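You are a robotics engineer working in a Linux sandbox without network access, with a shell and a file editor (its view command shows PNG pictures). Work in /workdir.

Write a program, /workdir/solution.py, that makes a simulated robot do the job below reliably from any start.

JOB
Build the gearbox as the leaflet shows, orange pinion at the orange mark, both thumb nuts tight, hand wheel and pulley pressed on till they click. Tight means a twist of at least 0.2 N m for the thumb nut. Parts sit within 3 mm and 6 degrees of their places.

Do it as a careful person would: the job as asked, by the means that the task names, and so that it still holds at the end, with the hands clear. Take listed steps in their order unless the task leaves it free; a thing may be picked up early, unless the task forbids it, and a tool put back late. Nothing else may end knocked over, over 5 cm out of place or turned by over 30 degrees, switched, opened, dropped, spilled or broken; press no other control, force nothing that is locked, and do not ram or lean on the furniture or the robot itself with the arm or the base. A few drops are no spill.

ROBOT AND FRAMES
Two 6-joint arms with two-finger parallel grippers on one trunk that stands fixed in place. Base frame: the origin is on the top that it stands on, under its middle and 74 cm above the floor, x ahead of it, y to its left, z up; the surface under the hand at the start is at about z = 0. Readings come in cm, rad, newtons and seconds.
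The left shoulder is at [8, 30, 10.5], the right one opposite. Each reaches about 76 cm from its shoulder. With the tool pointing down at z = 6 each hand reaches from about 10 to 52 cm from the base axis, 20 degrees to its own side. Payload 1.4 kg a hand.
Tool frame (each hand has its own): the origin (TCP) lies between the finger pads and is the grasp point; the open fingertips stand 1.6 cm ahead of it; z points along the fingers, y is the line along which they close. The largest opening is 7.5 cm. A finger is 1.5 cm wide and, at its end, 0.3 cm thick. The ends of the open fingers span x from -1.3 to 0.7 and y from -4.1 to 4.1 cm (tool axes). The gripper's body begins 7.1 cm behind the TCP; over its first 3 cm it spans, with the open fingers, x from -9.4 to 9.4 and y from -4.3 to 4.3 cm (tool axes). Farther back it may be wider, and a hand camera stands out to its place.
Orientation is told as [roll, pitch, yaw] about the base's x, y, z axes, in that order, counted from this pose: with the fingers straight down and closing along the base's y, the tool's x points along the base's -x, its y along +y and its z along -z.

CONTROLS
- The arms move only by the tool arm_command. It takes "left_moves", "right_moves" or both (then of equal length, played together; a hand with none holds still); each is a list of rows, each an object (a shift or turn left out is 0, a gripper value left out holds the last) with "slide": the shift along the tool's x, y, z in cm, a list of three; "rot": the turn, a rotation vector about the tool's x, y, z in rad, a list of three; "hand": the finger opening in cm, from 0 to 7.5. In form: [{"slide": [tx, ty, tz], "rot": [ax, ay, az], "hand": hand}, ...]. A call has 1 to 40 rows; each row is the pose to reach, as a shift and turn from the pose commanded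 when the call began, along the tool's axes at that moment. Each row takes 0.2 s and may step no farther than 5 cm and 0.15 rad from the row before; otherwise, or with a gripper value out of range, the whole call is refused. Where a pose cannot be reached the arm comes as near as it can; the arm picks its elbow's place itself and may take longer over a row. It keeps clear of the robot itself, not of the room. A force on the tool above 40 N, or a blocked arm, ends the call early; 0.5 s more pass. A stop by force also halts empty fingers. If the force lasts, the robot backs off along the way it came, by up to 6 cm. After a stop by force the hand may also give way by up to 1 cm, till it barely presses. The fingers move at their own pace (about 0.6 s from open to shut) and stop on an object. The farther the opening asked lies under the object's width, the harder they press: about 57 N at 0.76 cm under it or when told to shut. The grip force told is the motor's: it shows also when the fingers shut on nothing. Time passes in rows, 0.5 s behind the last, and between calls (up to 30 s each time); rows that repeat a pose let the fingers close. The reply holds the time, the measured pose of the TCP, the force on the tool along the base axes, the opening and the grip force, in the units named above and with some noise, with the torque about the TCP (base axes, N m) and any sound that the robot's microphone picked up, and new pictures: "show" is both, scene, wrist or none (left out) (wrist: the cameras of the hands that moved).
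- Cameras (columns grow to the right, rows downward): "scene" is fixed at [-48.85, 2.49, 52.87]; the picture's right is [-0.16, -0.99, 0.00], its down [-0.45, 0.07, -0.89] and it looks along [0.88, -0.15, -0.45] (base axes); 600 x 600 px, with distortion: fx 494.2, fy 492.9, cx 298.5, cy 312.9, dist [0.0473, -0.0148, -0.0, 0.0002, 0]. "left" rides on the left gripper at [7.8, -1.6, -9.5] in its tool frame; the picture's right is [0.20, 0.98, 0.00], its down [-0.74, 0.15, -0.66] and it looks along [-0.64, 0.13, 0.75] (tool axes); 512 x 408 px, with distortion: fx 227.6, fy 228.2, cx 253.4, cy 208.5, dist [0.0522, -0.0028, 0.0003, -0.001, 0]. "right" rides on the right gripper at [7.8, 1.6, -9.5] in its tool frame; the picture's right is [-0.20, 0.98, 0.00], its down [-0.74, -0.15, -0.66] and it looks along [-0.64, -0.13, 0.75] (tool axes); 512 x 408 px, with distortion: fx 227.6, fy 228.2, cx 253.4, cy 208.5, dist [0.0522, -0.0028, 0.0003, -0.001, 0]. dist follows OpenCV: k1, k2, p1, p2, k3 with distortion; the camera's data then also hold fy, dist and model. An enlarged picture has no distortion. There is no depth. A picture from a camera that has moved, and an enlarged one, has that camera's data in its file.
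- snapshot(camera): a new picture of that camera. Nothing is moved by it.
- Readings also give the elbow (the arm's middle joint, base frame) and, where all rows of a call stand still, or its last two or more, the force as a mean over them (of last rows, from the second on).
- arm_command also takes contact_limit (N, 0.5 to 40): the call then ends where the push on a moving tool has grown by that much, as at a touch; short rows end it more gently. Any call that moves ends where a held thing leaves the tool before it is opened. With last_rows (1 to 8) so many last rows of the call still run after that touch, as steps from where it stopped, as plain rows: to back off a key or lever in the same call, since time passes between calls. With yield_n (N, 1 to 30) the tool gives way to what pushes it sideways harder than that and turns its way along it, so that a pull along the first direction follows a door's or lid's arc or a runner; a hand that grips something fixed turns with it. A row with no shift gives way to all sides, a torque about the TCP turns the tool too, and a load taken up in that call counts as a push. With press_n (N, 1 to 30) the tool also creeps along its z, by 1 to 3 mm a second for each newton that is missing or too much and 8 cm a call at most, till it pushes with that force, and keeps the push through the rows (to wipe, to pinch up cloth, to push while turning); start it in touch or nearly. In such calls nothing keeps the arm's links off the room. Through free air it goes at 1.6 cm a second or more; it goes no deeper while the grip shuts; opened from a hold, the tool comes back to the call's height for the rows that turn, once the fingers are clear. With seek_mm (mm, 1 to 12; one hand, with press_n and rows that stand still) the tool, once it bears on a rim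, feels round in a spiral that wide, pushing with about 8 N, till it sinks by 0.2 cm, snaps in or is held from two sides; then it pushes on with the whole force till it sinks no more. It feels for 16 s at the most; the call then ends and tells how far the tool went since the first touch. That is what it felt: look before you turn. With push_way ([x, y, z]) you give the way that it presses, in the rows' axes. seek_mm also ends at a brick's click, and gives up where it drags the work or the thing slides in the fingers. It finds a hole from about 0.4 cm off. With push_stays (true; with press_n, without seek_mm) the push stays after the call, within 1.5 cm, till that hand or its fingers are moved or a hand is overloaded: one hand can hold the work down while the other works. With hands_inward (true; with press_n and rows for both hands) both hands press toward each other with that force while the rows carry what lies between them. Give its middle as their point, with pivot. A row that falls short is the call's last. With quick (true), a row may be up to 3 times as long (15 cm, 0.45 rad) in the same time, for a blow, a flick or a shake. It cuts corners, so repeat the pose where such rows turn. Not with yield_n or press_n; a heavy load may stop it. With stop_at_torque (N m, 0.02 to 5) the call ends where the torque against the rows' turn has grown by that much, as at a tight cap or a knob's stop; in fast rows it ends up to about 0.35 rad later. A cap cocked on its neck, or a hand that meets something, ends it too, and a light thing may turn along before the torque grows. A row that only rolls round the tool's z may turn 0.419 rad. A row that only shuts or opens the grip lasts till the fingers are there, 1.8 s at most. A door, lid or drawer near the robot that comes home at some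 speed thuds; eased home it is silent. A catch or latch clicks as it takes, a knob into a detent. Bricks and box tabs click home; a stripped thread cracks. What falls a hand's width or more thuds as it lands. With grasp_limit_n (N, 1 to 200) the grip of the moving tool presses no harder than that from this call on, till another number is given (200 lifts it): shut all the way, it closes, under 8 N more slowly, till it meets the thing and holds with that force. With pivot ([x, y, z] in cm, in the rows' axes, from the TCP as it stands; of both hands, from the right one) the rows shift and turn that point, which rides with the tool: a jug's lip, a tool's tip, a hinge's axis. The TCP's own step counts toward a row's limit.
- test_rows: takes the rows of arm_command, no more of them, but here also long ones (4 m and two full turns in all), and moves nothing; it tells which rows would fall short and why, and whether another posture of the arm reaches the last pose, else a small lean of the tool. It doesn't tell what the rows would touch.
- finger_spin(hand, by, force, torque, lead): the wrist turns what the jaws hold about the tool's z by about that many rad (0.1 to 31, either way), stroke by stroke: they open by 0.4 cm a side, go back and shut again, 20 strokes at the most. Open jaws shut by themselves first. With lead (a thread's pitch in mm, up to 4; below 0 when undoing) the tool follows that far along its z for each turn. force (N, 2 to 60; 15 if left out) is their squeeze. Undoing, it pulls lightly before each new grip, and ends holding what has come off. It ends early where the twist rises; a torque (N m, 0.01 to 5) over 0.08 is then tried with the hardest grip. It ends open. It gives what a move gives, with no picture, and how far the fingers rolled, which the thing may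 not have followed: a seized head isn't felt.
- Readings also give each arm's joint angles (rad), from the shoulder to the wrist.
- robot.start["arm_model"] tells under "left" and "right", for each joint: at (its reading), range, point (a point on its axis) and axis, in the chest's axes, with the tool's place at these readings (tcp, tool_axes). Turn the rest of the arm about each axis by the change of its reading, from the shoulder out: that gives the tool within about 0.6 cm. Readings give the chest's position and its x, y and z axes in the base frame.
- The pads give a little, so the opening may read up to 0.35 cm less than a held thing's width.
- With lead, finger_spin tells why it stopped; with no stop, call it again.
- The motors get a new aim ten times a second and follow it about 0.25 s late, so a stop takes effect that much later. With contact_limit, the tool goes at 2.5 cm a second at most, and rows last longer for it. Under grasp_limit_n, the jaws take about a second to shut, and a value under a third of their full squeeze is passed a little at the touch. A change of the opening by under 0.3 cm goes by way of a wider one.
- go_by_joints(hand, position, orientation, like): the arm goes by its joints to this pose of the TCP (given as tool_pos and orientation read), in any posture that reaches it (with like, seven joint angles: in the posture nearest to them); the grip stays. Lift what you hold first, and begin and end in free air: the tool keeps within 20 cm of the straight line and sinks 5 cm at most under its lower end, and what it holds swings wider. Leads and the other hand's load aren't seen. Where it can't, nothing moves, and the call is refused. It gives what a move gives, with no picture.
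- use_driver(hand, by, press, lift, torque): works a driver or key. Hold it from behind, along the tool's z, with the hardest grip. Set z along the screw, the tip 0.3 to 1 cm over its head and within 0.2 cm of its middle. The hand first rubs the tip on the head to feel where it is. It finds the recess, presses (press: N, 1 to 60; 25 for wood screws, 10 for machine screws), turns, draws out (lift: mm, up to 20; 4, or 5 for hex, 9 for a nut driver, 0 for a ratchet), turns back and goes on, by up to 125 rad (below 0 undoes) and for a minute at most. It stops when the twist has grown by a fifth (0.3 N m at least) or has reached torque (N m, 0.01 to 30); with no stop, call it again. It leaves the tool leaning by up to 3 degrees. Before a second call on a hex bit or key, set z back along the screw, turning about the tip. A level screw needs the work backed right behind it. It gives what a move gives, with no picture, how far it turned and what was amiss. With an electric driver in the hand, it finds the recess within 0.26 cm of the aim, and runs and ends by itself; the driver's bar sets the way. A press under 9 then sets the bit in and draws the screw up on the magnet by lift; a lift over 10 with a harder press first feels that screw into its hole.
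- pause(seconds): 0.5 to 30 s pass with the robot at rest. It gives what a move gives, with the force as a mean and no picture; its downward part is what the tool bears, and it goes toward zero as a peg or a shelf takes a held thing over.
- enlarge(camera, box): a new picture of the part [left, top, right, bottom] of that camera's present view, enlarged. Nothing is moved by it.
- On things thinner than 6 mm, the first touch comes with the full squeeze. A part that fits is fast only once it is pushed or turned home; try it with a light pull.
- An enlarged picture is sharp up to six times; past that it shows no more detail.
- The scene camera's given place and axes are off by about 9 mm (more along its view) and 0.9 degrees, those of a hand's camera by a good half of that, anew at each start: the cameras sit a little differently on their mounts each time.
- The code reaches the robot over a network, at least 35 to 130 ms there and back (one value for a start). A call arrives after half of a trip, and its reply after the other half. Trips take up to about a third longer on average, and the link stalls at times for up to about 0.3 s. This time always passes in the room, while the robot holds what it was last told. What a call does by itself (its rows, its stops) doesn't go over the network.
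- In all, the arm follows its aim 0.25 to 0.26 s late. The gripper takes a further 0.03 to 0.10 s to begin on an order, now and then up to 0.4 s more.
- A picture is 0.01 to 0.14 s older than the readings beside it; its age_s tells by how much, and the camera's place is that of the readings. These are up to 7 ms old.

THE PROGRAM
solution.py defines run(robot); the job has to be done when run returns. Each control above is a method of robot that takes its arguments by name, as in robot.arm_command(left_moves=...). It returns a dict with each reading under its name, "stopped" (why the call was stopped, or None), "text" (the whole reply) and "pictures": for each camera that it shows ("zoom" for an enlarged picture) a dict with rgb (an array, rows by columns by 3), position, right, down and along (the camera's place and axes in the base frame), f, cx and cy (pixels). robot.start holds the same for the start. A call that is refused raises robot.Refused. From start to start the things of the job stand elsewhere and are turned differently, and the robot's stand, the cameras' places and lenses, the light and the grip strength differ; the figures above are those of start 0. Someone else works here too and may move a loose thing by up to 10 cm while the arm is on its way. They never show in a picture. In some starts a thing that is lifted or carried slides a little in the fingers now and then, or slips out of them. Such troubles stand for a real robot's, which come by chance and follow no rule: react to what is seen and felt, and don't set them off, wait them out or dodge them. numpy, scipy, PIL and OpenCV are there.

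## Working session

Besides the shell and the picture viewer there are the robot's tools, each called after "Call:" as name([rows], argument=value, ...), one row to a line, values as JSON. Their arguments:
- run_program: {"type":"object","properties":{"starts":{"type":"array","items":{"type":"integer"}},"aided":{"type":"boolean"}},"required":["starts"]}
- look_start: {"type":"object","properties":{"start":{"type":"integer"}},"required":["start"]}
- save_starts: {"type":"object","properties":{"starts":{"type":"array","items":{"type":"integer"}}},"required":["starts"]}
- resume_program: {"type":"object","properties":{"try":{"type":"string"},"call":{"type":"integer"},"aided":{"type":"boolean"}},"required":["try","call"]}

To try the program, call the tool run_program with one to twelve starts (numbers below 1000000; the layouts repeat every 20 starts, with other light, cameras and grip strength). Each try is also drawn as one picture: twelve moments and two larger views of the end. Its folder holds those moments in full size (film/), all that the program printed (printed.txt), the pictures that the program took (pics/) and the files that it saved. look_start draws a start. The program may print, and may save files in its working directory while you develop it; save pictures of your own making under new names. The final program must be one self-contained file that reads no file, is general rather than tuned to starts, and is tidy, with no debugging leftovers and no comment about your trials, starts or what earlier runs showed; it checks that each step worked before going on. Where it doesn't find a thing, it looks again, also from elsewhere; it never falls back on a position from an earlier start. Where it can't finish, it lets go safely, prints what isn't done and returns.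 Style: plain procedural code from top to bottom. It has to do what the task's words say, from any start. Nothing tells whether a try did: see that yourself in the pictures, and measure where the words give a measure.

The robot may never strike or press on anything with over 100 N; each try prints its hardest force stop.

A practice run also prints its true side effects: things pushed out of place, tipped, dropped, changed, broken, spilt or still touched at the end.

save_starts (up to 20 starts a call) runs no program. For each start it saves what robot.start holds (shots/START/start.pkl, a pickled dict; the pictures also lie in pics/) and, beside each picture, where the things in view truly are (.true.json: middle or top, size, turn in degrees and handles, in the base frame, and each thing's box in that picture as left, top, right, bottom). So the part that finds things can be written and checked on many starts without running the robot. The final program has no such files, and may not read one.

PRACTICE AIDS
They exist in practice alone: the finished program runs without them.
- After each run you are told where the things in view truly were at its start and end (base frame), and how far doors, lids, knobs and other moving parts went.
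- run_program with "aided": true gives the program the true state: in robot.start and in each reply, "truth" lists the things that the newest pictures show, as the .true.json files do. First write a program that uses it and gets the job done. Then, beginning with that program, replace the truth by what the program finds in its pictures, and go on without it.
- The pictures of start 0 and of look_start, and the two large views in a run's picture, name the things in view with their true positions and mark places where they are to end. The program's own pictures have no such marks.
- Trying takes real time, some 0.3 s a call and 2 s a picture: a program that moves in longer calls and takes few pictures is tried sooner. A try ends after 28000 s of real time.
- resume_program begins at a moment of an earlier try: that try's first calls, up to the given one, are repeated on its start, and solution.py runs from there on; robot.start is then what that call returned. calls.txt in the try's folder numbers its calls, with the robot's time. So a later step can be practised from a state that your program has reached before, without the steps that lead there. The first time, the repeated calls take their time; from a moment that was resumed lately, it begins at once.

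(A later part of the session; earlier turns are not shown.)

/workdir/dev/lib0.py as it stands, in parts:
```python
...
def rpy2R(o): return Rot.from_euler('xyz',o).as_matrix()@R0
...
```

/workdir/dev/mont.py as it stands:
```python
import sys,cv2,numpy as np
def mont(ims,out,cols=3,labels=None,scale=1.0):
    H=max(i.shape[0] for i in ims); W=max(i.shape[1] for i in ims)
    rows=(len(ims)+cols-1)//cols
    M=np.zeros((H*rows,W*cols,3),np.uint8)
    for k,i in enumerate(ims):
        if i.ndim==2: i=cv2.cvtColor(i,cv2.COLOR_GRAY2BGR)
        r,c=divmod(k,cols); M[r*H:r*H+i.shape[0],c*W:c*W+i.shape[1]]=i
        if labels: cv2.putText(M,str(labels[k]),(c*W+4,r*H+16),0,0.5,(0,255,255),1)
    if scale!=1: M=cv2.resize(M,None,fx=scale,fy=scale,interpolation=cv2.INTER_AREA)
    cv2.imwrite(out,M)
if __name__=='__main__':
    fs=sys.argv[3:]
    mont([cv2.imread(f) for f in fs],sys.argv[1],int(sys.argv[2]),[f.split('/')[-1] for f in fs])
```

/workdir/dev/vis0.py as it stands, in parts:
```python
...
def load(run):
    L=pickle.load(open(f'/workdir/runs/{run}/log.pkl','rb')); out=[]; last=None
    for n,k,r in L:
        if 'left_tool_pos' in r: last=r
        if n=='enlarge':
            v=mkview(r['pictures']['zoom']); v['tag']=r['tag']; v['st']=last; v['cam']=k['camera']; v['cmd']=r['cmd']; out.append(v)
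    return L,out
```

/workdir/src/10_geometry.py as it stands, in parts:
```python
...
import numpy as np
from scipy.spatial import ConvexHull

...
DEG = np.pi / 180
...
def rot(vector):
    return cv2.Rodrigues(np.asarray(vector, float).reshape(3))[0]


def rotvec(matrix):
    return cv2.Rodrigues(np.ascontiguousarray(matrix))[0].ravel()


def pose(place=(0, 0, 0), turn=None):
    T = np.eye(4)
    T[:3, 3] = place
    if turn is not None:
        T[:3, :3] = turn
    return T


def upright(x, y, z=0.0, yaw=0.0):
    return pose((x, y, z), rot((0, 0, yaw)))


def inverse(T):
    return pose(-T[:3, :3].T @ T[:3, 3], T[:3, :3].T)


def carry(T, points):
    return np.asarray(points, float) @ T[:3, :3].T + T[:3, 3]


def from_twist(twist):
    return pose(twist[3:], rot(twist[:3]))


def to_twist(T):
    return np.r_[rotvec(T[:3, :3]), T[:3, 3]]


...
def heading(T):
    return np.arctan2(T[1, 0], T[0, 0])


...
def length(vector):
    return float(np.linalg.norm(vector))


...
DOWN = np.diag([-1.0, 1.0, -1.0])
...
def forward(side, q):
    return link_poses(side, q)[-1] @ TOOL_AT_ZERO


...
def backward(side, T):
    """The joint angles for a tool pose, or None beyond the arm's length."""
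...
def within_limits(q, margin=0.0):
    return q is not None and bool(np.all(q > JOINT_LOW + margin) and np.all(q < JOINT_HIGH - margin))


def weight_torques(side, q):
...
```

```bash
cd /workdir && cat > src/20_shapes.py <<'E'


# --------------------------------------------------------------------------------------- shapes
# A shape is a set of convex pieces. A piece's column is its footprint, a rounded box, with its
# top: x, y, half length, half width, corner radius, top.

def piece(corners, colour, column=None):
    return SimpleNamespace(corners=np.array(corners, float), colour=colour, column=column)


def drum(radius, low, high, colour, x=0.0, y=0.0, chamfer=0.0):
    turns = np.arange(32) * np.pi / 16
    levels = [(radius, low), (radius, high)]
    if chamfer:
        levels = [(radius - chamfer, low), (radius, low + chamfer), (radius, high - chamfer), (radius - chamfer, high)]
    corners = [(x + 1.002 * r * np.cos(a), y + 1.002 * r * np.sin(a), z) for r, z in levels for a in turns]
    return piece(corners, colour, (x, y, 0, 0, radius, high))


def block(half_x, half_y, low, high, colour, x=0.0, y=0.0):
    corners = [(x + a * half_x, y + b * half_y, z) for a in (-1, 1) for b in (-1, 1) for z in (low, high)]
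    return piece(corners, colour, (x, y, half_x, half_y, 0, high))


def edge_samples(hull, spacing):
    """Rows of point, direction and the normals of the two faces, along a hull's edges."""
    rows, normals = [], hull.equations[:, :3]
    for face, others in enumerate(hull.neighbors):
        for corner, other in enumerate(others):
            if other > face and normals[face] @ normals[other] < 0.99999:
                a, b = hull.points[np.delete(hull.simplices[face], corner)]
                count = max(1, round(length(b - a) / spacing))
                points = a + np.outer((np.arange(count) + 0.5) / count, b - a)
                rows.append(np.c_[points, np.tile(np.r_[(b - a) / length(b - a), normals[face], normals[other]], (count, 1))])
    return np.vstack(rows)


def make_shape(pieces, spacing=0.2):
    hulls = [ConvexHull(p.corners) for p in pieces]
    faces = [np.unique(hull.equations.round(6), axis=0) for hull in hulls]
    edges = [edge_samples(hull, spacing) for hull in hulls]
    return SimpleNamespace(
        pieces=pieces, colours=np.array([p.colour for p in pieces]), faces=np.vstack(faces),
        first_face=np.cumsum([0] + [len(f) for f in faces[:-1]]), edges=np.vstack(edges),
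        owner=np.repeat(np.arange(len(pieces)), [len(e) for e in edges]),
        corners=np.vstack([p.corners for p in pieces]),
        columns=np.array([p.column for p in pieces if p.column is not None]))


PLATE_TOP, BUSHING_TOP, STUD_TOP = 1.2, 1.6, 7.4
AXLE_X = (-5.4675, -1.8225, 1.8225, 5.4675)
STUD_X = (-10.2, 10.2)

BASE = make_shape(
    [block(12.2, 4.0, PLATE_TOP - 0.01, PLATE_TOP, "plate"),
     block(2.0, 0.8, PLATE_TOP, PLATE_TOP + 0.02, "orange", -6.6, -2.9)]
    + [drum(0.8, PLATE_TOP, BUSHING_TOP, "brass", x) for x in AXLE_X]
    + [drum(0.4, PLATE_TOP, STUD_TOP, "steel", x, chamfer=0.1) for x in STUD_X], 0.35)

# A finger's sections in the tool frame: z, the near and far edge in x, and its thickness.
FINGER_SECTIONS = ((1.6, 0.7, -0.6, 0.3), (0.0, 0.8, -1.9, 0.7), (-4.0, 1.1, -5.7, 2.6), (-6.5, 1.1, -5.7, 2.6))
FINGER_APEX = np.array([0.65, 0.2, 1.55])


def finger_shape(sign):
    sections = [[(x, sign * y, z) for x in (near, far) for y in (0, thick)] for z, near, far, thick in FINGER_SECTIONS]
    return make_shape([piece(a + b, "finger") for a, b in zip(sections, sections[1:])], 0.5)


FINGERS = {sign: finger_shape(sign) for sign in (-1, 1)}
PALM = make_shape([block(5.3, 4.6, -9.0, -4.6, "finger", -4.1)], 1.0)


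def hand_shapes(tool, gap):
    return [(FINGERS[sign], tool @ pose((0, sign * gap / 2, 0))) for sign in (-1, 1)] + [(PALM, tool)]
E
cat > src/30_vision.py <<'E'


# --------------------------------------------------------------------------------------- vision
# Tints are the logarithms of red over green, blue over green and brightness, taken against the
# table's. Each colour has the range of tints it takes in light and shade.

TABLE_RGB = np.array([100.0, 108.0, 88.0])
COLOURS = {
    "table": ((-0.06, -0.1, -0.9), (0.05, 0.06, 0.4)),
    "plate": ((0.07, -0.03, -0.4), (0.17, 0.2, 0.9)),
    "orange": ((0.62, -1.3, -1.0), (1.3, -0.1, 0.5)),
    "brass": ((0.25, -1.4, -1.0), (0.52, -0.45, 0.7)),
    "green": ((-1.2, -0.9, -1.5), (-0.3, -0.1, 0.4)),
    "blue": ((-0.9, 0.5, -1.5), (-0.15, 1.1, 0.4)),
    "white": ((0.04, 0.0, 0.05), (0.18, 0.22, 1.0)),
    "black": ((-0.05, 0.03, -3.0), (0.2, 0.35, -0.8)),
    "finger": ((-0.05, 0.03, -3.0), (0.2, 0.35, -0.6)),
    "grey": ((-0.02, 0.13, -0.9), (0.12, 0.32, 0.1)),
    "teal": ((-0.4, 0.08, -0.7), (-0.08, 0.35, 0.3)),
    "wood": ((0.3, -0.45, -0.7), (0.6, -0.1, 0.4)),
    "steel": ((-3, -3, -3), (3, 3, 3)),
}
TINT_SLACK = np.array([0.04, 0.06, 0.15], np.float32)


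def tints(view):
    if "tints" not in view.layers:
        smooth = cv2.GaussianBlur(view.rgb.astype(np.float32), (0, 0), 0.7) * np.float32(TABLE_RGB / view.arm.table)
        logs = cv2.log(smooth + 8) - np.float32(np.log(TABLE_RGB + 8))
        view.layers["tints"] = cv2.transform(logs, np.array([[1, -1, 0], [0, -1, 1], [0.35, 0.45, 0.2]]))
        view.layers["shades"] = cv2.sqrt(smooth) * 20
    return view.layers["tints"]


def likeness(view, colour):
    """How much each pixel looks like the colour, from 0 to 1."""
    if colour not in view.layers:
        low, high = np.float32(COLOURS[colour])
        beyond = (tints(view) - np.clip(tints(view), low, high)) / TINT_SLACK
        view.layers[colour] = 1 / (1 + cv2.transform(beyond * beyond, np.ones((1, 3))))
    return view.layers[colour]


def sample(image, pixels):
    grid = pixels.reshape(len(pixels), -1, 2).astype(np.float32)
    values = cv2.remap(image, grid, None, cv2.INTER_LINEAR, borderMode=cv2.BORDER_REPLICATE)
    return values.reshape(pixels.shape[:-1] + image.shape[2:])


def project(view, points):
    local = carry(inverse(view.camera), points)
    return view.f * local[..., :2] / np.maximum(local[..., 2:], 0.5) + view.centre


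def rays(view, pixels):
    flat = (np.asarray(pixels, float) - view.centre) / view.f
    return np.concatenate([flat, np.ones_like(flat[..., :1])], -1) @ view.camera[:3, :3].T


def on_level(view, pixels, z):
    """Where the lines of sight through the pixels meet the level z."""
    ways, eye = rays(view, pixels), view.camera[:3, 3]
    return eye + ways * (z - eye[2]) / np.minimum(ways[..., 2:], -0.02)


def in_picture(view, pixels, margin=3):
    return np.all((pixels > margin) & (pixels < np.array(view.rgb.shape[1::-1]) - margin), -1)


def hit_depths(view, pixels, shape, T, swell=0.0):
    """For each line of sight and each piece, the depth at which they meet."""
    normals = shape.faces[:, :3] @ T[:3, :3].T
    room = np.float32(swell - shape.faces[:, 3] - normals @ (view.camera[:3, 3] - T[:3, 3]))
    slopes = np.float32(rays(view, pixels)) @ np.float32(normals.T) + np.float32(1e-9)
    depths = room / slopes
    entry = np.maximum.reduceat(np.where(slopes < 0, depths, -np.inf), shape.first_face, axis=1)
    leave = np.minimum.reduceat(np.where(slopes > 0, depths, np.inf), shape.first_face, axis=1)
    return np.where((entry < leave) & (entry > 0), entry, np.inf)


def outline(view, shape, T, others=()):
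    """The visible points of a shape's outline, with their pixels, outward normals and colours."""
    sight = carry(inverse(T), view.camera[:3, 3]) - shape.edges[:, :3]
    facing = np.stack([(sight * shape.edges[:, k:k + 3]).sum(1) for k in (6, 9)])
    chosen = np.flatnonzero(facing[0] * facing[1] < 0)
    edges, colours = shape.edges[chosen], shape.colours[shape.owner[chosen]]
    points = carry(T, edges[:, :3])
    pixels = project(view, points)
    middles = np.array([p.corners.mean(0) for p in shape.pieces])[shape.owner[chosen]]
    normals = (project(view, carry(T, edges[:, :3] + 0.01 * edges[:, 3:6])) - pixels)[:, ::-1] * (1, -1)
    normals /= np.linalg.norm(normals, axis=1, keepdims=True) + 1e-9
    normals *= np.sign(((pixels - project(view, carry(T, middles))) * normals).sum(1))[:, None]
    depths = carry(inverse(view.camera), points)[:, 2:]
    seen = in_picture(view, pixels) & (depths[:, 0] > 3)
    for other, place in [(shape, T), *others]:
        hits = hit_depths(view, pixels + 1.5 * normals, other, place, 0.0 if other is shape else 0.02)
        alike = (colours[:, None] == other.colours) & (hits < np.inf)
        seen &= ~((hits < depths) | alike).any(1)
    for other, place in hand_shapes(view.tool, view.gap):
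        seen &= ~(hit_depths(view, pixels, other, place, 0.06) < depths - 0.1).any(1)
    return SimpleNamespace(points=edges[seen, :3], pixels=pixels[seen], normals=normals[seen], colours=colours[seen])


def edge_evidence(view, line, offsets):
    """The contrast across the outline, and how well the colours suit it, at offsets from it."""
    tints(view)
    spots, step = line.pixels[:, None] + offsets, line.normals[:, None]
    change = sample(view.layers["shades"], spots + step) - sample(view.layers["shades"], spots - step)
    contrast = np.sqrt((change * change).sum(-1) + 4 * (change[..., 0] - change[..., 1]) ** 2)
    suits = np.full(contrast.shape, 0.5, np.float32)
    for colour in set(line.colours) - {"steel"}:
        rows, layer = line.colours == colour, likeness(view, colour)
        inner, outer = (sample(layer, spots[rows] + side * view.blur * step[rows]) for side in (-1, 1))
        suits[rows] = inner * (1 - 0.8 * outer)
    return contrast, suits


def thinned(line, most):
    rows = np.linspace(0, len(line.points) - 1, min(most, len(line.points))).astype(int)
    return SimpleNamespace(**{name: values[rows] for name, values in vars(line).items()})


def best_shift(view, line, reach, steps=12):
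    """The shift in pixels that lays the outline best on the picture, and how well."""
    axis = np.linspace(-reach, reach, 2 * steps + 1)
    shifts = np.stack(np.meshgrid(axis, axis), -1).reshape(-1, 2)
    contrast, suits = edge_evidence(view, thinned(line, 120), shifts)
    scores = (suits * contrast / (contrast + 20)).mean(0) * (1 - 0.1 * (shifts ** 2).sum(1) / reach ** 2)
    return shifts[scores.argmax()], float(scores.max())


def edge_peaks(view, line, reach):
    """Along each normal, the places of the edges and their strength."""
    steps = np.arange(-np.ceil(reach), np.ceil(reach) + 0.1, 1.0)
    contrast, suits = edge_evidence(view, line, steps[:, None] * line.normals[:, None])
    before, here, after = contrast[:, :-2], contrast[:, 1:-1], contrast[:, 2:]
    places = steps[1:-1] + np.clip(0.5 * (before - after) / np.minimum(before - 2 * here + after, -1e-6), -0.5, 0.5)
    return places, (here > before) * (here >= after) * suits[:, 1:-1] * here ** 2 / (here ** 2 + 15 ** 2)


def fit(view, shape, guess, slack, search=0.0, others=(), start=None):
    """The pose at which a shape's outline meets the picture's edges.

    slack says how far the pose may be from the guess: three turns and three shifts, in the shape's
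    own axes. search is how far in cm the outline is looked for. The result has the pose, the share
    of the visible outline that was found, the share that is visible, and the information gained.
    """
    T, firmness = guess if start is None else start, np.diag(1 / np.square(slack))
    result = SimpleNamespace(pose=T, found=0.0, points=0, information=np.zeros((6, 6)), line=None)
    middle = shape.corners.mean(0)
    scale = view.f / max(3.0, carry(inverse(view.camera) @ T, middle)[2])
    line = outline(view, shape, T, others)
    if len(line.points) < 12:
        return result
    shift, _ = best_shift(view, line, max(search * scale, 2.0), int(np.clip(search * scale / 1.5, 3, 24)))
    for reach in (max(4.0, 0.2 * scale), max(3.5, 0.1 * scale), 3.5):
        line.pixels = line.pixels + shift
        places, strength = edge_peaks(view, line, reach)
        for width in np.array([0.5, 0.35, 0.25, 0.2]) * reach:
            local = carry(inverse(view.camera) @ T, line.points)
            pixels = view.f * local[:, :2] / local[:, 2:] + view.centre
            misses = places - ((pixels + shift - line.pixels) * line.normals).sum(1)[:, None]
            weights = strength * np.exp(-0.5 * (misses / width) ** 2)
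            support = weights.sum(1)
            miss = (weights * misses).sum(1) / (support + 1e-9) + line.normals @ shift
            across = np.c_[line.normals, -(local[:, :2] * line.normals).sum(1) / local[:, 2]] * view.f / local[:, 2:]
            across = across @ view.camera[:3, :3].T @ T[:3, :3]
            slopes = np.c_[np.cross(line.points, across), across]
            trust = support / (support + 0.2) * min(1.0, 40 / len(miss)) / (0.6 * width) ** 2
            information = slopes.T @ (slopes * trust[:, None])
            drift = to_twist(inverse(guess) @ T)
            T = T @ from_twist(np.linalg.solve(information + firmness, slopes.T @ (trust * miss) - firmness @ drift))
            shift = np.zeros(2)
        result = SimpleNamespace(pose=T, found=float((support > 0.15).mean()), points=len(miss), information=information, line=line)
        line = outline(view, shape, T, others)
        if len(line.points) < 12:
            break
    return result
E
cat > dev/build.py <<'E'
import sys,glob
src=''.join(open(f).read() for f in sorted(glob.glob('/workdir/src/*.py')))
open('/workdir/dev/sol.py','w').write(src)
for f in sys.argv[1:]: src+='\n\n'+open(f).read()
open('/workdir/solution.py','w').write(src)
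compile(src,'s','exec'); print(src.count('\n'),'lines')
E
cat > dev/dv.py <<'E'
# offline helpers
import sys,glob,pickle,time
sys.path.insert(0,'/workdir/dev')
for _f in sorted(glob.glob('/workdir/src/*.py')): exec(compile(open(_f).read(),_f,'exec'))
from mont import mont
np.set_printoptions(precision=3,suppress=True,linewidth=170)
def bgr(v,k=1,gamma=.75):
    im=(255*(v.rgb[...,::-1]/255.)**gamma).astype(np.uint8)
    return im if k==1 else cv2.resize(im,None,fx=k,fy=k,interpolation=cv2.INTER_CUBIC)
def dots(im,uv,col=(0,0,255),k=1,r=12):
    for x,y in uv:
        if abs(x)<1e4 and abs(y)<1e4: cv2.circle(im,(int(((x+.5)*k-.5)*16),int(((y+.5)*k-.5)*16)),r,col,-1,cv2.LINE_AA,4)
    return im
E
cat > /tmp/a.py <<'E'
exec(open('/workdir/dev/dv.py').read())
from lib0 import rpy2R
def campose(p):
    U,_,V=np.linalg.svd(np.stack([p['right'],p['down'],p['along']],1)); return pose(p['position'],U@V)
ims=[]
for run in ('007_start8','007_start21','007_start14','007_start4'):
  L=pickle.load(open(f'/workdir/runs/{run}/log.pkl','rb')); st=L[0][2]
  for h in('left','right'):
    X=inverse(pose(st[h+'_tool_pos'],rpy2R(st[h+'_orientation'])))@campose(st['pictures'][h])
    P=[r['pictures']['zoom'] for n,k,r in L if n=='enlarge' and r['tag'][:2]==('pose',h)]
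    G=np.sort([p['rgb'].astype(np.float32).mean(2) for p in P],0)
    g=G[int(len(P)*.6)]
    print(run,h,X[:3,3],g[390,120],g[380,370])
    ims.append(np.clip(g*1.6,0,255).astype(np.uint8))
mont(ims,'pics/a.png',4,scale=.75)
E
python3 /tmp/a.py
```

```text
007_start8 left [ 7.883 -1.615 -9.495] 30.333334 17.666666
007_start8 right [ 7.78   1.577 -9.509] 41.0 49.666668
007_start21 left [ 7.828 -1.569 -9.529] 59.333332 48.0
007_start21 right [ 7.802  1.601 -9.501] 39.0 68.0
007_start14 left [ 7.75  -1.641 -9.516] 41.666668 34.0
007_start14 right [ 7.759  1.697 -9.507] 14.333333 52.666668
007_start4 left [ 7.722 -1.544 -9.525] 37.0 30.666666
007_start4 right [ 7.827  1.652 -9.517] 41.666668 41.0
```

```bash
cd /workdir && cat > /tmp/b.py <<'E'
exec(open('/workdir/dev/dv.py').read())
from lib0 import rpy2R
def campose(p):
    U,_,V=np.linalg.svd(np.stack([p['right'],p['down'],p['along']],1)); return pose(p['position'],U@V)
for run in ('003_start8','008_start12','007_start21'):
  L=pickle.load(open(f'/workdir/runs/{run}/log.pkl','rb')); n_=0
  for n,k,r in L:
    if 'left_tool_pos' in r: st=r
    for h,p in (r.get('pictures') or {}).items():
        if h=='zoom': h=k['camera']
        if h=='scene': continue
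        X=inverse(pose(st[h+'_tool_pos'],rpy2R(st[h+'_orientation'])))@campose(p); n_+=1
        if n_<16: print(run,n,h,'left_tool_pos' in r,X[:3,3],np.degrees(rotvec(X[:3,:3])))
import json
Xs=[]
for s in range(0,60):
    try: st=pickle.load(open(f'shots/{s}/start.pkl','rb'))
    except: continue
    Xs.append([np.r_[(X:=inverse(pose(st[h+'_tool_pos'],rpy2R(st[h+'_orientation'])))@campose(st['pictures'][h]))[:3,3],np.degrees(rotvec(X[:3,:3]))] for h in('left','right')])
print(np.mean(Xs,0),np.std(Xs,0))
E
python3 /tmp/b.py
```

```text
003_start8 start right True [ 7.78   1.577 -9.509] [-29.522 -36.303  96.805]
003_start8 start left True [ 7.883 -1.615 -9.495] [-34.361 -28.043  74.724]
003_start8 snapshot left False [ 7.827 -1.683 -9.492] [-34.39  -28.067  74.605]
003_start8 enlarge left False [ 7.827 -1.683 -9.492] [-34.39  -28.068  74.607]
003_start8 enlarge left False [ 7.827 -1.683 -9.492] [-34.39  -28.068  74.607]
008_start12 start right True [ 7.832  1.642 -9.492] [-29.586 -36.356  96.803]
008_start12 start left True [ 7.74  -1.577 -9.511] [-34.479 -28.001  74.673]
008_start12 enlarge right False [ 7.79   1.676 -9.514] [-29.427 -36.401  96.827]
008_start12 enlarge right False [ 7.79   1.676 -9.514] [-29.427 -36.402  96.825]
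008_start12 enlarge right False [ 7.79   1.676 -9.514] [-29.424 -36.406  96.84 ]
008_start12 enlarge right False [ 7.79   1.676 -9.514] [-29.424 -36.405  96.838]
007_start21 start right True [ 7.802  1.601 -9.501] [-29.433 -36.203  96.922]
007_start21 start left True [ 7.828 -1.569 -9.529] [-34.311 -27.899  74.879]
007_start21 enlarge left False [ 7.876 -1.618 -9.495] [-34.215 -27.988  74.78 ]
007_start21 enlarge left False [ 7.876 -1.618 -9.495] [-34.216 -27.989  74.78 ]
007_start21 enlarge left False [ 7.877 -1.641 -9.495] [-34.297 -27.967  74.763]
007_start21 enlarge left False [ 7.877 -1.641 -9.495] [-34.299 -27.968  74.767]
007_start21 enlarge left False [ 7.838 -1.617 -9.524] [-34.219 -27.924  74.715]
007_start21 enlarge left False [ 7.838 -1.617 -9.524] [-34.221 -27.928  74.715]
007_start21 enlarge left False [ 7.834 -1.63  -9.524] [-34.275 -27.904  74.717]
007_start21 enlarge left False [ 7.834 -1.63  -9.524] [-34.277 -27.907  74.717]
007_start21 enlarge left False [ 7.844 -1.599 -9.517] [-34.216 -28.002  74.8  ]
007_start21 enlarge left False [ 7.844 -1.599 -9.517] [-34.216 -28.002  74.8  ]
007_start21 enlarge left False [ 7.844 -1.599 -9.517] [-34.23  -27.994  74.764]
007_start21 enlarge left False [ 7.844 -1.599 -9.517] [-34.23  -27.994  74.764]
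007_start21 enlarge left False [ 7.83  -1.588 -9.487] [-34.291 -27.903  74.694]
[[  7.782  -1.622  -9.511 -34.347 -27.954  74.712]
 [  7.779   1.62   -9.505 -29.49  -36.233  96.836]] [[0.056 0.056 0.019 0.065 0.069 0.073]
 [0.042 0.041 0.019 0.077 0.072 0.07 ]]
```

View /workdir/pics/a.png

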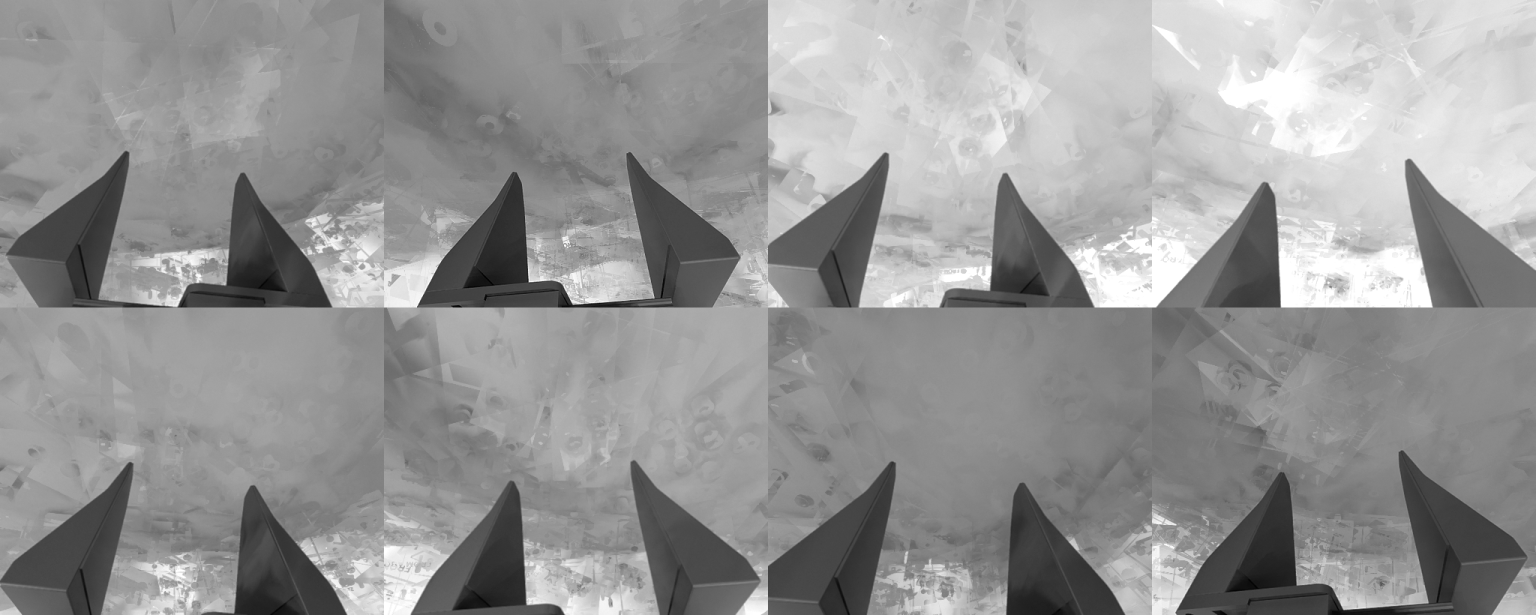

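```bash
cd /workdir && cat > /tmp/b.py <<'E'
exec(open('/workdir/dev/dv.py').read())
from lib0 import rpy2R
def campose(p):
    U,_,V=np.linalg.svd(np.stack([p['right'],p['down'],p['along']],1)); return pose(p['position'],U@V)
X={'left':pose((7.78,-1.62,-9.508),rot(np.radians([-34.347,-27.954,74.712]))),'right':pose((7.78,1.62,-9.508),rot(np.radians([-29.49,-36.233,96.836])))}
L=pickle.load(open(f'/workdir/runs/007_start21/log.pkl','rb')); n_=0
for n,k,r in L:
    if 'left_tool_pos' in r: st=r
    if n=='enlarge' and r['tag'][0] in ('full','pose') and n_<12:
        h=k['camera']; n_+=1; T=campose(r['pictures']['zoom'])@inverse(X[h]); Tr=pose(st[h+'_tool_pos'],rpy2R(st[h+'_orientation']))
        j=np.array(st[h+'_joint angles'])[[0,1,3,4,5,6]]-[0,0,np.pi/2,np.pi/2,np.pi/2,0]; j=j*[-1,1,1,1,-1,-1]
        print(r['tag'],st['time'],T[:3,3],Tr[:3,3],np.degrees(backward(h,T)-j).round(2),np.degrees(backward(h,Tr)-j).round(2),st['right_tool_pos'])
E
python3 /tmp/b.py
```

```text
('full', 'left', 7.5) 5.7 [20.709  2.84  16.086] [20.78  2.76 16.11] [ 0.03 -0.14  0.23  0.01  0.1   0.11] [ 0.04  0.06 -0.11  0.09  0.01  0.04] [39.76, -29.5, 12.21]
('full', 'left', 4) 7.6 [20.734  2.822 16.092] [20.81  2.75 16.11] [ 0.03 -0.11  0.22  0.01  0.04  0.08] [ 0.07  0.12 -0.13  0.11  0.01  0.07] [39.76, -29.5, 12.21]
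('full', 'left', 2) 9.5 [20.776  2.82  16.1  ] [20.82  2.76 16.1 ] [ 0.05 -0.09  0.17 -0.    0.09  0.11] [ 0.03 -0.01  0.04 -0.06  0.01  0.09] [39.76, -29.5, 12.21]
('full', 'left', 0.8) 11.2 [20.796  2.812 16.104] [20.84  2.76 16.1 ] [-0.06 -0.07  0.13 -0.    0.04  0.1 ] [-0.05  0.01  0.01 -0.05  0.01  0.12] [39.76, -29.5, 12.21]
('full', 'left', 0) 12.9 [20.779  2.798 16.109] [20.82  2.74 16.11] [-0.01 -0.08  0.13 -0.01  0.1   0.1 ] [-0.03  0.04 -0.04 -0.02  0.01 -0.03] [39.76, -29.5, 12.21]
('full', 'left', 7.5) 15.0 [20.804  2.8   16.11 ] [20.84  2.74 16.11] [ 0.03 -0.06  0.1  -0.01  0.1   0.1 ] [-0.    0.06 -0.07 -0.01  0.01 -0.  ] [39.76, -29.5, 12.21]
('pose', 'left', 0) 17.9 [20.653  6.842 10.798] [20.7   6.8  10.84] [ 0.   -0.04  0.15 -0.01  0.1  -0.05] [-0.01  0.06 -0.04  0.05  0.04 -0.03] [39.76, -29.5, 12.21]
('pose', 'left', 1) 22.2 [24.234  2.059 13.032] [24.29  1.97 13.04] [ 0.04 -0.12  0.13  0.15  0.06  0.18] [-0.02 -0.01  0.    0.01 -0.09 -0.03] [39.76, -29.5, 12.21]
('pose', 'left', 2) 24.9 [19.083  5.313 11.661] [19.14  5.27 11.67] [-0.05 -0.08  0.03  0.05  0.1   0.  ] [ 0.    0.03 -0.1   0.04  0.09 -0.01] [39.76, -29.5, 12.21]
('pose', 'left', 3) 26.9 [17.604  0.423 14.024] [17.67  0.38 14.04] [-0.01 -0.1   0.14  0.05  0.06  0.06] [ 0.06 -0.01 -0.03  0.06  0.01 -0.01] [39.76, -29.5, 12.21]
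('pose', 'left', 4) 28.6 [25.405  4.777 13.203] [25.5   4.71 13.22] [-0.08 -0.17  0.16  0.02  0.13  0.04] [-0.04  0.05 -0.19  0.09  0.04 -0.07] [39.76, -29.5, 12.21]
('pose', 'left', 5) 31.6 [20.964 -0.944 13.442] [21.04 -1.   13.46] [-0.04 -0.13  0.26 -0.06  0.08  0.04] [ 0.01  0.05 -0.06  0.03  0.05  0.02] [39.76, -29.5, 12.21]
```

```bash
cd /workdir && cat > src/40_arms.py <<'E'


# ----------------------------------------------------------------------------------------- arms
# An arm's errors hold, for its six joints each, the offset, the sag under load and the slack,
# and then how its camera sits against the given mount. Friction leaves a joint behind its aim by
# LAG_UP or LAG_DOWN, according to the way it went.

LAG_UP = np.array([0.29, 0.93, 0.52, 0.87, 0.58, 0.7]) * DEG
LAG_DOWN = np.array([-0.29, -0.93, -1.16, -0.56, -0.45, -0.7]) * DEG
ERROR_SIZES = np.r_[[3 * DEG] * 6, [0.3 * DEG] * 6, [0.15 * DEG] * 6, [0.6 * DEG] * 3, 0.5, 0.5, 1.0]

world = SimpleNamespace()


def read_tool(reply, side):
    roll, pitch, yaw = reply[side + "_orientation"]
    return pose(reply[side + "_tool_pos"], rot((0, 0, yaw)) @ rot((0, pitch, 0)) @ rot((roll, 0, 0)) @ DOWN)


def given_camera(picture):
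    left, _, right = np.linalg.svd(np.stack([picture["right"], picture["down"], picture["along"]], 1))
    return pose(picture["position"], left @ right)


def make_arm(side, start):
    tool = read_tool(start, side)
    q = backward(side, tool)
    return SimpleNamespace(
        side=side, q=q, aim=q.copy(), home=q.copy(), way=np.zeros(6), band=LAG_UP - LAG_DOWN, errors=np.zeros(24),
        gap=start[side + "_finger_gap"], mount=inverse(tool) @ given_camera(start["pictures"][side]), table=TABLE_RGB,
        tips=None, base_views=[], held=None, grip=None)


def joint_errors(arm, q, way):
    return arm.errors[:6] + arm.errors[6:12] * weight_torques(arm.side, q) + arm.errors[12:18] * way


def tool_at(arm, q, way):
    return forward(arm.side, q + joint_errors(arm, q, way))


def tool_now(arm):
    return tool_at(arm, arm.q, arm.way)


def joints_for(arm, T, margin=0.02):
    """The joint readings at which the tool truly has this pose, or None if it is out of reach."""
    q = backward(arm.side, T)
    if q is None:
        return None
    q = q - joint_errors(arm, q - arm.errors[:6], arm.way)
    return q if within_limits(q, margin) else None


def camera_in_tool(arm):
    return arm.mount @ from_twist(arm.errors[18:])


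def place_view(view):
    """Sets a picture's tool and camera poses by the arm's present calibration."""
    view.tool = tool_at(view.arm, view.q, view.way)
    view.camera = view.tool @ camera_in_tool(view.arm)
    return view


def make_view(arm, picture):
    zoom = picture["f"] / 237.7
    return place_view(SimpleNamespace(
        arm=arm, rgb=picture["rgb"], f=picture["f"], centre=np.array([picture["cx"], picture["cy"]]), layers={},
        q=backward(arm.side, given_camera(picture) @ inverse(arm.mount)), way=arm.way.copy(), gap=arm.gap,
        blur=2.0 + 0.3 * zoom))
E
cat > src/60_calibration.py <<'E'


# ---------------------------------------------------------------------------------- calibration

def learn_table_colour(arm, views):
    pixels = np.vstack([view.rgb[:170:4, ::4].reshape(-1, 3) for view in views]).astype(float) + 8
    ratios = np.log(pixels[:, [0, 2]] / pixels[:, [1]])
    middle = np.log((TABLE_RGB[[0, 2]] + 8) / (TABLE_RGB[1] + 8))
    for width in (0.2, 0.1, 0.05):
        near = (np.abs(ratios - middle) < width).all(1) & (pixels[:, 1] > 40)
        middle = np.median(ratios[near], 0) if near.any() else middle
    if near.any():
        arm.table = np.median(pixels[near, 1]) * np.exp([middle[0], 0, middle[1]]) - 8


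def find_finger_tips(arm, views):
    """Finds the open fingers' tips: the dark wedges that stay put while the background changes."""
    greys = np.array([view.rgb.mean(2) for view in views], np.float32)
    steady = cv2.resize(np.percentile(greys, 70, axis=0).astype(np.float32), None, fx=4, fy=4, interpolation=cv2.INTER_CUBIC)
    view, tips = views[0], []
    for sign in (-1, 1):
        x, y = project(view, carry(view.tool, FINGER_APEX * (1, sign, 1) + (0, sign * view.gap / 2, 0))).astype(int) * 4
        window = steady[y - 200:y + 280, x - 220:x + 220]
        level = (np.percentile(window[:160], 50) + np.percentile(window[300:], 8)) / 2
        for _ in range(2):
            count, labels, stats, _ = cv2.connectedComponentsWithStats((window < level).astype(np.uint8))
            rows, columns = np.nonzero(labels == 1 + stats[1:, cv2.CC_STAT_AREA].argmax())
            top = rows < rows.min() + 4
            inner = window[rows[rows < rows.min() + 40], columns[rows < rows.min() + 40]]
            level = (np.median(window[max(0, rows.min() - 30):rows.min() + 1, int(columns[top].mean())]) + np.median(inner)) / 2
        pixel = (np.array([x - 220 + columns[top].mean(), y - 200 + rows.min()]) + 0.5) / 4 - 0.5
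        tips.append((FINGER_APEX * (1, sign, 1) + (0, sign * view.gap / 2, 0), (pixel - view.centre) / view.f))
    arm.tips = tips


def blobs(mask, least=6):
    """The middle, the area and the box of each patch in a mask, and the patches' labels."""
    count, labels, stats, middles = cv2.connectedComponentsWithStats(mask.astype(np.uint8))
    return [(label, middles[label], stats[label]) for label in range(1, count) if stats[label, cv2.CC_STAT_AREA] >= least], labels


def share_of(view, colour, points):
    pixels = project(view, points)
    pixels = pixels[in_picture(view, pixels)]
    return float(sample(likeness(view, colour), pixels).mean()) if len(pixels) else 0.0


def ring(half_x, half_y, z, count=40):
    turns = np.arange(count) * 2 * np.pi / count
    ways = np.c_[np.cos(turns), np.sin(turns)]
    return np.c_[ways / np.abs(ways).max(1, keepdims=True) * (half_x, half_y), np.full(count, z)]


def find_empty_base(view):
    """The fit of the bare base in a picture: four brass bushings in a row beside the orange mark."""
    patches, _ = blobs(cv2.morphologyEx(np.uint8(likeness(view, "brass") > 0.3), cv2.MORPH_CLOSE, np.ones((3, 3))))
    spots, eye, best = [on_level(view, middle, 1.5) for _, middle, _ in patches], view.camera[:3, 3], None
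    for first in spots:
        for last in spots:
            span = length(last - first) / (AXLE_X[3] - AXLE_X[0])
            thirds = [first + (last - first) * k / 3 for k in (1, 2)]
            if not 0.7 < span < 1.4 or any(min(length(spot - third) for spot in spots) > 0.7 for third in thirds):
                continue
            middle = eye + ((first + last) / 2 - eye) / span
            guess = upright(*(middle - (0, 0, 1.5)), np.arctan2(*(last - first)[1::-1]))
            if share_of(view, "orange", carry(guess, ring(1.2, 0.4, PLATE_TOP) + (-6.6, -2.9, 0))) < 0.15:
                continue
            if share_of(view, "table", carry(guess, ring(15, 6.5, 0))) < 0.3:
                continue
            result = None
            for _ in range(2):
                result = fit(view, BASE, guess, (0.08, 0.08, 0.05, 1, 1, 1), 0.4, start=result and result.pose)
            if result.found > 0.55 and (best is None or result.found > best.found):
                best = result
    return best


def note_base_view(view, result):
    spread = np.linalg.inv(result.information + 1e-3 * np.eye(6)) + np.diag(np.square([0.08 * DEG] * 3 + [0.025] * 3))
    view.arm.base_views.append(SimpleNamespace(
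        q=view.q, way=view.way, seen=inverse(view.camera) @ result.pose, weight=np.linalg.inv(np.linalg.cholesky(spread))))


def calibration_misfit(values):
    base, rows = upright(values[0], values[1], 0, values[2]), []
    for arm, errors in zip(world.arms, values[3:].reshape(-1, 24)):
        arm.errors = errors
        mount = camera_in_tool(arm)
        rows.append(errors / ERROR_SIZES)
        for point, seen in arm.tips or ():
            local = carry(inverse(mount), point)
            rows.append((local[:2] / local[2] - seen) / 0.002)
        for view in arm.base_views:
            miss = view.weight @ to_twist(inverse(tool_at(arm, view.q, view.way) @ mount @ view.seen) @ base)
            rows.append(miss * (1 + miss @ miss / 25) ** -0.25)
    return np.concatenate(rows)


def calibrate():
    """Fits the arms' errors and the base's place to all views of the base and the finger tips."""
    values = np.r_[world.base[:2, 3], heading(world.base), np.concatenate([arm.errors for arm in world.arms])]
    values = least_squares(calibration_misfit, values, method="lm", max_nfev=400, xtol=1e-5, ftol=1e-4).x
    calibration_misfit(values)
    world.base = upright(values[0], values[1], 0, values[2])
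E
sed -i 's/^from scipy.spatial import ConvexHull/from scipy.optimize import least_squares\nfrom scipy.spatial import ConvexHull/' src/10_geometry.py
cat > dev/t1.py <<'E'
exec(open('/workdir/dev/dv.py').read())
ims=[]
for run in ('007_start8','007_start21','007_start14','007_start4'):
  L=pickle.load(open(f'/workdir/runs/{run}/log.pkl','rb')); st=L[0][2]; world.arms=[make_arm(h,st) for h in('left','right')]; V={}
  for arm in world.arms:
    h=arm.side; vs=[]
    for n,k,r in L:
        if n=='enlarge' and r['tag'][1]==h and r['tag'][0] in('pose','back'):
            v=make_view(arm,r['pictures']['zoom']); a=backward(h,pose(r['cmd'][h][0],r['cmd'][h][1]))
            if a is None or v.q is None or abs(a-v.q).max()>.04: continue
            v.way=np.tanh((a-v.q-(LAG_UP+LAG_DOWN)/2)/.004); v.tag=r['tag']; vs.append(v)
    if len(vs)<6: continue
    V[h]=vs
    learn_table_colour(arm,vs[:8]); find_finger_tips(arm,vs[:8]); t=time.time(); o=[]
    for v in vs:
        r=find_empty_base(v); v.r=r; v.layers={}
        o.append(None if r is None else round(r.found,2))
        if r: world.base=r.pose; v.seen=inverse(v.camera)@r.pose
        if r and v.tag[0]=='pose': note_base_view(v,r)
    print(run,h,arm.table.round(0),'%.2fs'%((time.time()-t)/len(vs)),o)
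  t=time.time(); calibrate(); print('cal %.1fs'%(time.time()-t),world.base[:2,3],np.degrees(heading(world.base)),[(x['centre'],x['yaw']) for x in st['truth'][:1]])
  for arm in world.arms:
    if arm.side not in V: continue
    E=np.array([to_twist(inverse(world.base)@place_view(v).camera@v.seen)*np.r_[[1/DEG]*3,[10]*3] for v in V[arm.side] if v.r]); bk=np.array([v.tag[0]=='back' for v in V[arm.side] if v.r])
    print(arm.side,(arm.errors[:21]/DEG).round(2),arm.errors[21:].round(2),'\n   fit',E[~bk].std(0).round(2),'held out',E[bk].mean(0).round(2),E[bk].std(0).round(2))
    v=V[arm.side][2]; im=bgr(v)
    if v.r: dots(im,outline(v,BASE,v.camera@v.seen).pixels)
    for s,T in hand_shapes(v.tool,v.gap)[:2]: dots(im,project(v,carry(T,s.edges[:,:3])),(0,255,255))
    ims.append(im)
mont(ims[:6],'pics/a.png',3)
E
python3 dev/t1.py
```

```text
007_start8 left [88. 96. 79.] 0.05s [0.86, 0.92, 0.79, 0.87, 0.96, 0.82, 0.87, 0.84, 0.88, 0.87, 0.83, 0.83, 0.85, 0.84, 0.83, 0.84, 0.82, 0.85, 0.82, 0.84, 0.83, 0.86]
cal 0.9s [26.359  7.731] 100.23242185402971 [([26.0, 7.7, 3.7], 100.0)]
left [ 0.   -0.13 -1.02 -1.47 -0.33  2.4  -0.    0.08  0.23  0.36  0.13  0.   -0.21 -0.09 -0.04 -0.04 -0.1  -0.14  0.31  0.12 -0.39] [ 0.29  0.02 -0.82] 
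   fit [0.54 0.3  0.16 0.26 0.32 0.79] held out [-0.25 -0.23  0.15 -0.11 -0.22 -0.41] [0.13 0.04 0.1  0.34 0.21 0.17]
007_start21 left [130. 135. 108.] 0.05s [0.95, 0.88, 0.78, 0.88, 0.88, 0.91, 0.84, 0.9, 0.85, 0.86, 0.89, 0.9, 0.87, 0.89, 0.95, 0.88, 0.89, 0.89, 0.87, 0.87, 0.89, 0.88]
cal 1.0s [21.52   2.422] -29.388427010777495 [([20.9, 2.5, 3.7], -30.0)]
left [ 0.   -1.46  1.32 -2.8  -1.21 -4.84 -0.    0.14  0.1   0.19  0.32 -0.   -0.19 -0.21 -0.14 -0.05 -0.09 -0.15  0.56  0.47 -0.05] [ 0.61 -0.05 -0.47] 
   fit [0.41 0.31 0.13 0.57 0.25 0.78] held out [-0.45  0.36  0.03 -0.43  0.4  -0.56] [0.14 0.09 0.11 0.46 0.37 0.56]Traceback (most recent call last):
  File "/workdir/dev/t1.py", line 21, in <module>
    t=time.time(); calibrate(); print('cal %.1fs'%(time.time()-t),world.base[:2,3],np.degrees(heading(world.base)),[(x['centre'],x['yaw']) for x in st['truth'][:1]])
                   ~~~~~~~~~^^
  File "/workdir/src/60_calibration.py", line 102, in calibrate
    values = least_squares(calibration_misfit, values, method="lm", max_nfev=400, xtol=1e-5, ftol=1e-4).x
             ~~~~~~~~~~~~~^^^^^^^^^^^^^^^^^^^^^^^^^^^^^^^^^^^^^^^^^^^^^^^^^^^^^^^^^^^^^^^^^^^^^^^^^^^^^
    return func(*args, **kwargs)
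    raise ValueError("Method 'lm' doesn't work when the number of "
                     "residuals is less than the number of variables.")
ValueError: Method 'lm' doesn't work when the number of residuals is less than the number of variables.
```

```bash
cd /workdir && python3 - <<'E'
s=open('dev/t1.py').read()
s=s.replace("if a is None or v.q is None or abs(a-v.q).max()>.04: continue\n            v.way=np.tanh((a-v.q-(LAG_UP+LAG_DOWN)/2)/.004);","if v.q is None: continue\n            v.way=np.zeros(6) if a is None or abs(a-v.q).max()>.04 else np.tanh((a-v.q-(LAG_UP+LAG_DOWN)/2)/.004);")
open('dev/t1.py','w').write(s)
E
python3 dev/t1.py
```

```text
007_start8 left [88. 96. 79.] 0.04s [0.86, 0.92, 0.79, 0.87, 0.96, 0.82, 0.87, 0.84, 0.88, 0.87, 0.83, 0.83, 0.85, 0.84, 0.83, 0.84, 0.82, 0.85, 0.82, 0.84, 0.83, 0.86]
007_start8 right [89. 94. 76.] 0.03s [None, 0.88, None, None, None, None, None, None, None, None, 0.93, 0.9, 0.89, 0.88, 0.89, 0.89, 0.9, 0.89, 0.92, 0.91, 0.89, 0.9]
cal 1.5s [26.887  8.216] 101.60230263403858 [([26.0, 7.7, 3.7], 100.0)]
left [ 1.37 -0.11 -1.04 -1.47 -0.33  2.4  -0.    0.08  0.23  0.36  0.13  0.   -0.21 -0.09 -0.04 -0.04 -0.1  -0.14  0.31  0.12 -0.39] [ 0.29  0.02 -0.83] 
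   fit [0.54 0.3  0.16 0.26 0.32 0.79] held out [-0.25 -0.23  0.15 -0.11 -0.21 -0.41] [0.13 0.04 0.1  0.34 0.21 0.18]
right [ 0.88  0.9  -0.78 -2.08  1.9   1.58  0.    0.07 -0.04 -0.01  0.    0.    0.    0.    0.    0.    0.    0.    0.07 -0.08 -0.11] [ 0.2  -0.12 -0.95] 
   fit [0. 0. 0. 0. 0. 0.] held out [-1.   -0.24  0.03 -2.14  2.38 -3.4 ] [0.58 0.3  0.16 0.41 0.54 0.42]
007_start21 left [130. 135. 108.] 0.04s [0.95, 0.88, 0.78, 0.88, 0.88, 0.91, 0.84, 0.9, 0.85, 0.86, 0.89, 0.9, 0.87, 0.89, 0.95, 0.88, 0.89, 0.89, 0.87, 0.87, 0.89, 0.88]
007_start21 right [143. 144. 112.] 0.03s [0.92, None, None, None, None, None, 0.95, None, None, 0.9, 0.85, 0.86, 0.88, 0.88, 0.89, 0.86, 0.85, 0.86, 0.85, 0.84, 0.85, 0.82]
cal 2.1s [21.527  2.261] -29.411707972009474 [([20.9, 2.5, 3.7], -30.0)]
left [-0.1  -0.89  0.8  -2.74 -1.2  -4.91  0.    0.1   0.13  0.17  0.29  0.   -0.2  -0.19 -0.12 -0.04 -0.07 -0.15  0.56  0.48 -0.05] [ 0.6  -0.05 -0.48] 
   fit [0.42 0.31 0.13 0.57 0.27 0.8 ] held out [-0.47  0.33  0.03 -0.41  0.38 -0.55] [0.14 0.08 0.11 0.45 0.36 0.55]
right [ 1.64  0.49 -0.57 -1.93  4.42 -1.64  0.    0.03  0.04  0.03 -0.25  0.    0.    0.    0.    0.    0.    0.    0.3  -0.24 -0.55] [ 0.39 -0.81  1.92] 
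   fit [0.06 0.04 0.13 0.97 0.26 0.15] held out [-0.12 -0.03  0.03  1.21 -0.52  0.01] [0.08 0.05 0.11 0.54 0.3  0.27]
007_start14 left [ 98. 101.  83.] 0.04s [None, 0.82, 0.91, 0.93, 0.88, None, 0.99, 0.93, 0.99, None, 0.96, 0.95, 0.96, 0.93, 0.96, 0.93, 0.94, 0.95, 0.96, 0.96, 0.94, 0.95]
007_start14 right [ 96. 102.  86.] 0.03s [0.84, 0.87, None, None, None, None, 0.8, None, None, 0.87, 0.86, 0.86, 0.86, 0.85, 0.87, 0.84, 0.84, 0.83, 0.85, 0.85, 0.85, 0.86]
cal 1.1s [23.67  -3.901] 177.06968900282519 [([23.3, -3.8, 3.7], 176.0)]
left [-0.16  0.42  1.24 -1.   -1.35 -3.72  0.   -0.03 -0.09  0.37  0.14  0.    0.    0.    0.    0.   -0.    0.    0.11  0.04 -0.91] [-0.09 -0.49 -0.15] 
   fit [0.29 0.17 0.24 0.6  0.39 0.66] held out [ 0.09 -0.09 -0.09  0.22 -0.08  0.37] [0.07 0.09 0.1  0.56 0.49 0.31]
right [ 2.09 -0.26 -0.24 -1.21  2.94 -0.92  0.    0.12 -0.03 -0.01 -0.26  0.    0.    0.    0.    0.    0.    0.   -0.47 -0.44 -0.28] [ 0.11 -0.41 -0.02] 
   fit [0.33 0.11 0.15 0.65 0.35 0.25] held out [ 0.26  0.37  0.06 -0.39  1.63 -0.01] [0.1  0.05 0.14 0.54 0.28 0.21]
007_start4 left [88. 93. 72.] 0.02s [None, None, None, None, None, None, None, 1.0, 0.96, None, 1.0, 1.0, None, 1.0, None, 1.0, 0.99, 1.0, 1.0, 1.0, 0.98, None]
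007_start4 right [84. 90. 71.] 0.04s [0.89, 0.94, 0.97, None, None, None, 0.93, 0.91, None, 0.93, 0.83, 0.83, 0.82, 0.83, 0.83, 0.83, 0.82, 0.83, 0.82, 0.84, 0.82, 0.82]
cal 1.5s [20.786 -8.066] 145.10190253027363 [([21.3, -8.1, 3.7], 144.0)]
left [-0.65  0.48  1.28  0.45 -3.47 -2.29 -0.   -0.1   0.1  -0.01 -0.   -0.    0.   -0.   -0.    0.   -0.   -0.    0.65  0.03  0.44] [-0.1  -0.38  0.56] 
   fit [0.3  0.26 0.01 0.12 0.31 0.45] held out [ 0.43  0.16 -0.07  1.21  0.19 -1.1 ] [0.18 0.15 0.08 0.68 0.24 0.62]
right [ 3.16 -0.2  -0.39 -1.08  3.11 -1.24  0.    0.06  0.17  0.33 -0.12  0.    0.    0.    0.    0.    0.    0.    0.27 -0.18 -0.19] [ 0.01  0.44 -0.28] 
   fit [0.36 0.43 0.42 0.86 0.63 1.15] held out [-0.18  0.2   0.2  -0.53 -0.28  0.42] [0.08 0.06 0.14 0.69 0.25 0.2 ]
```

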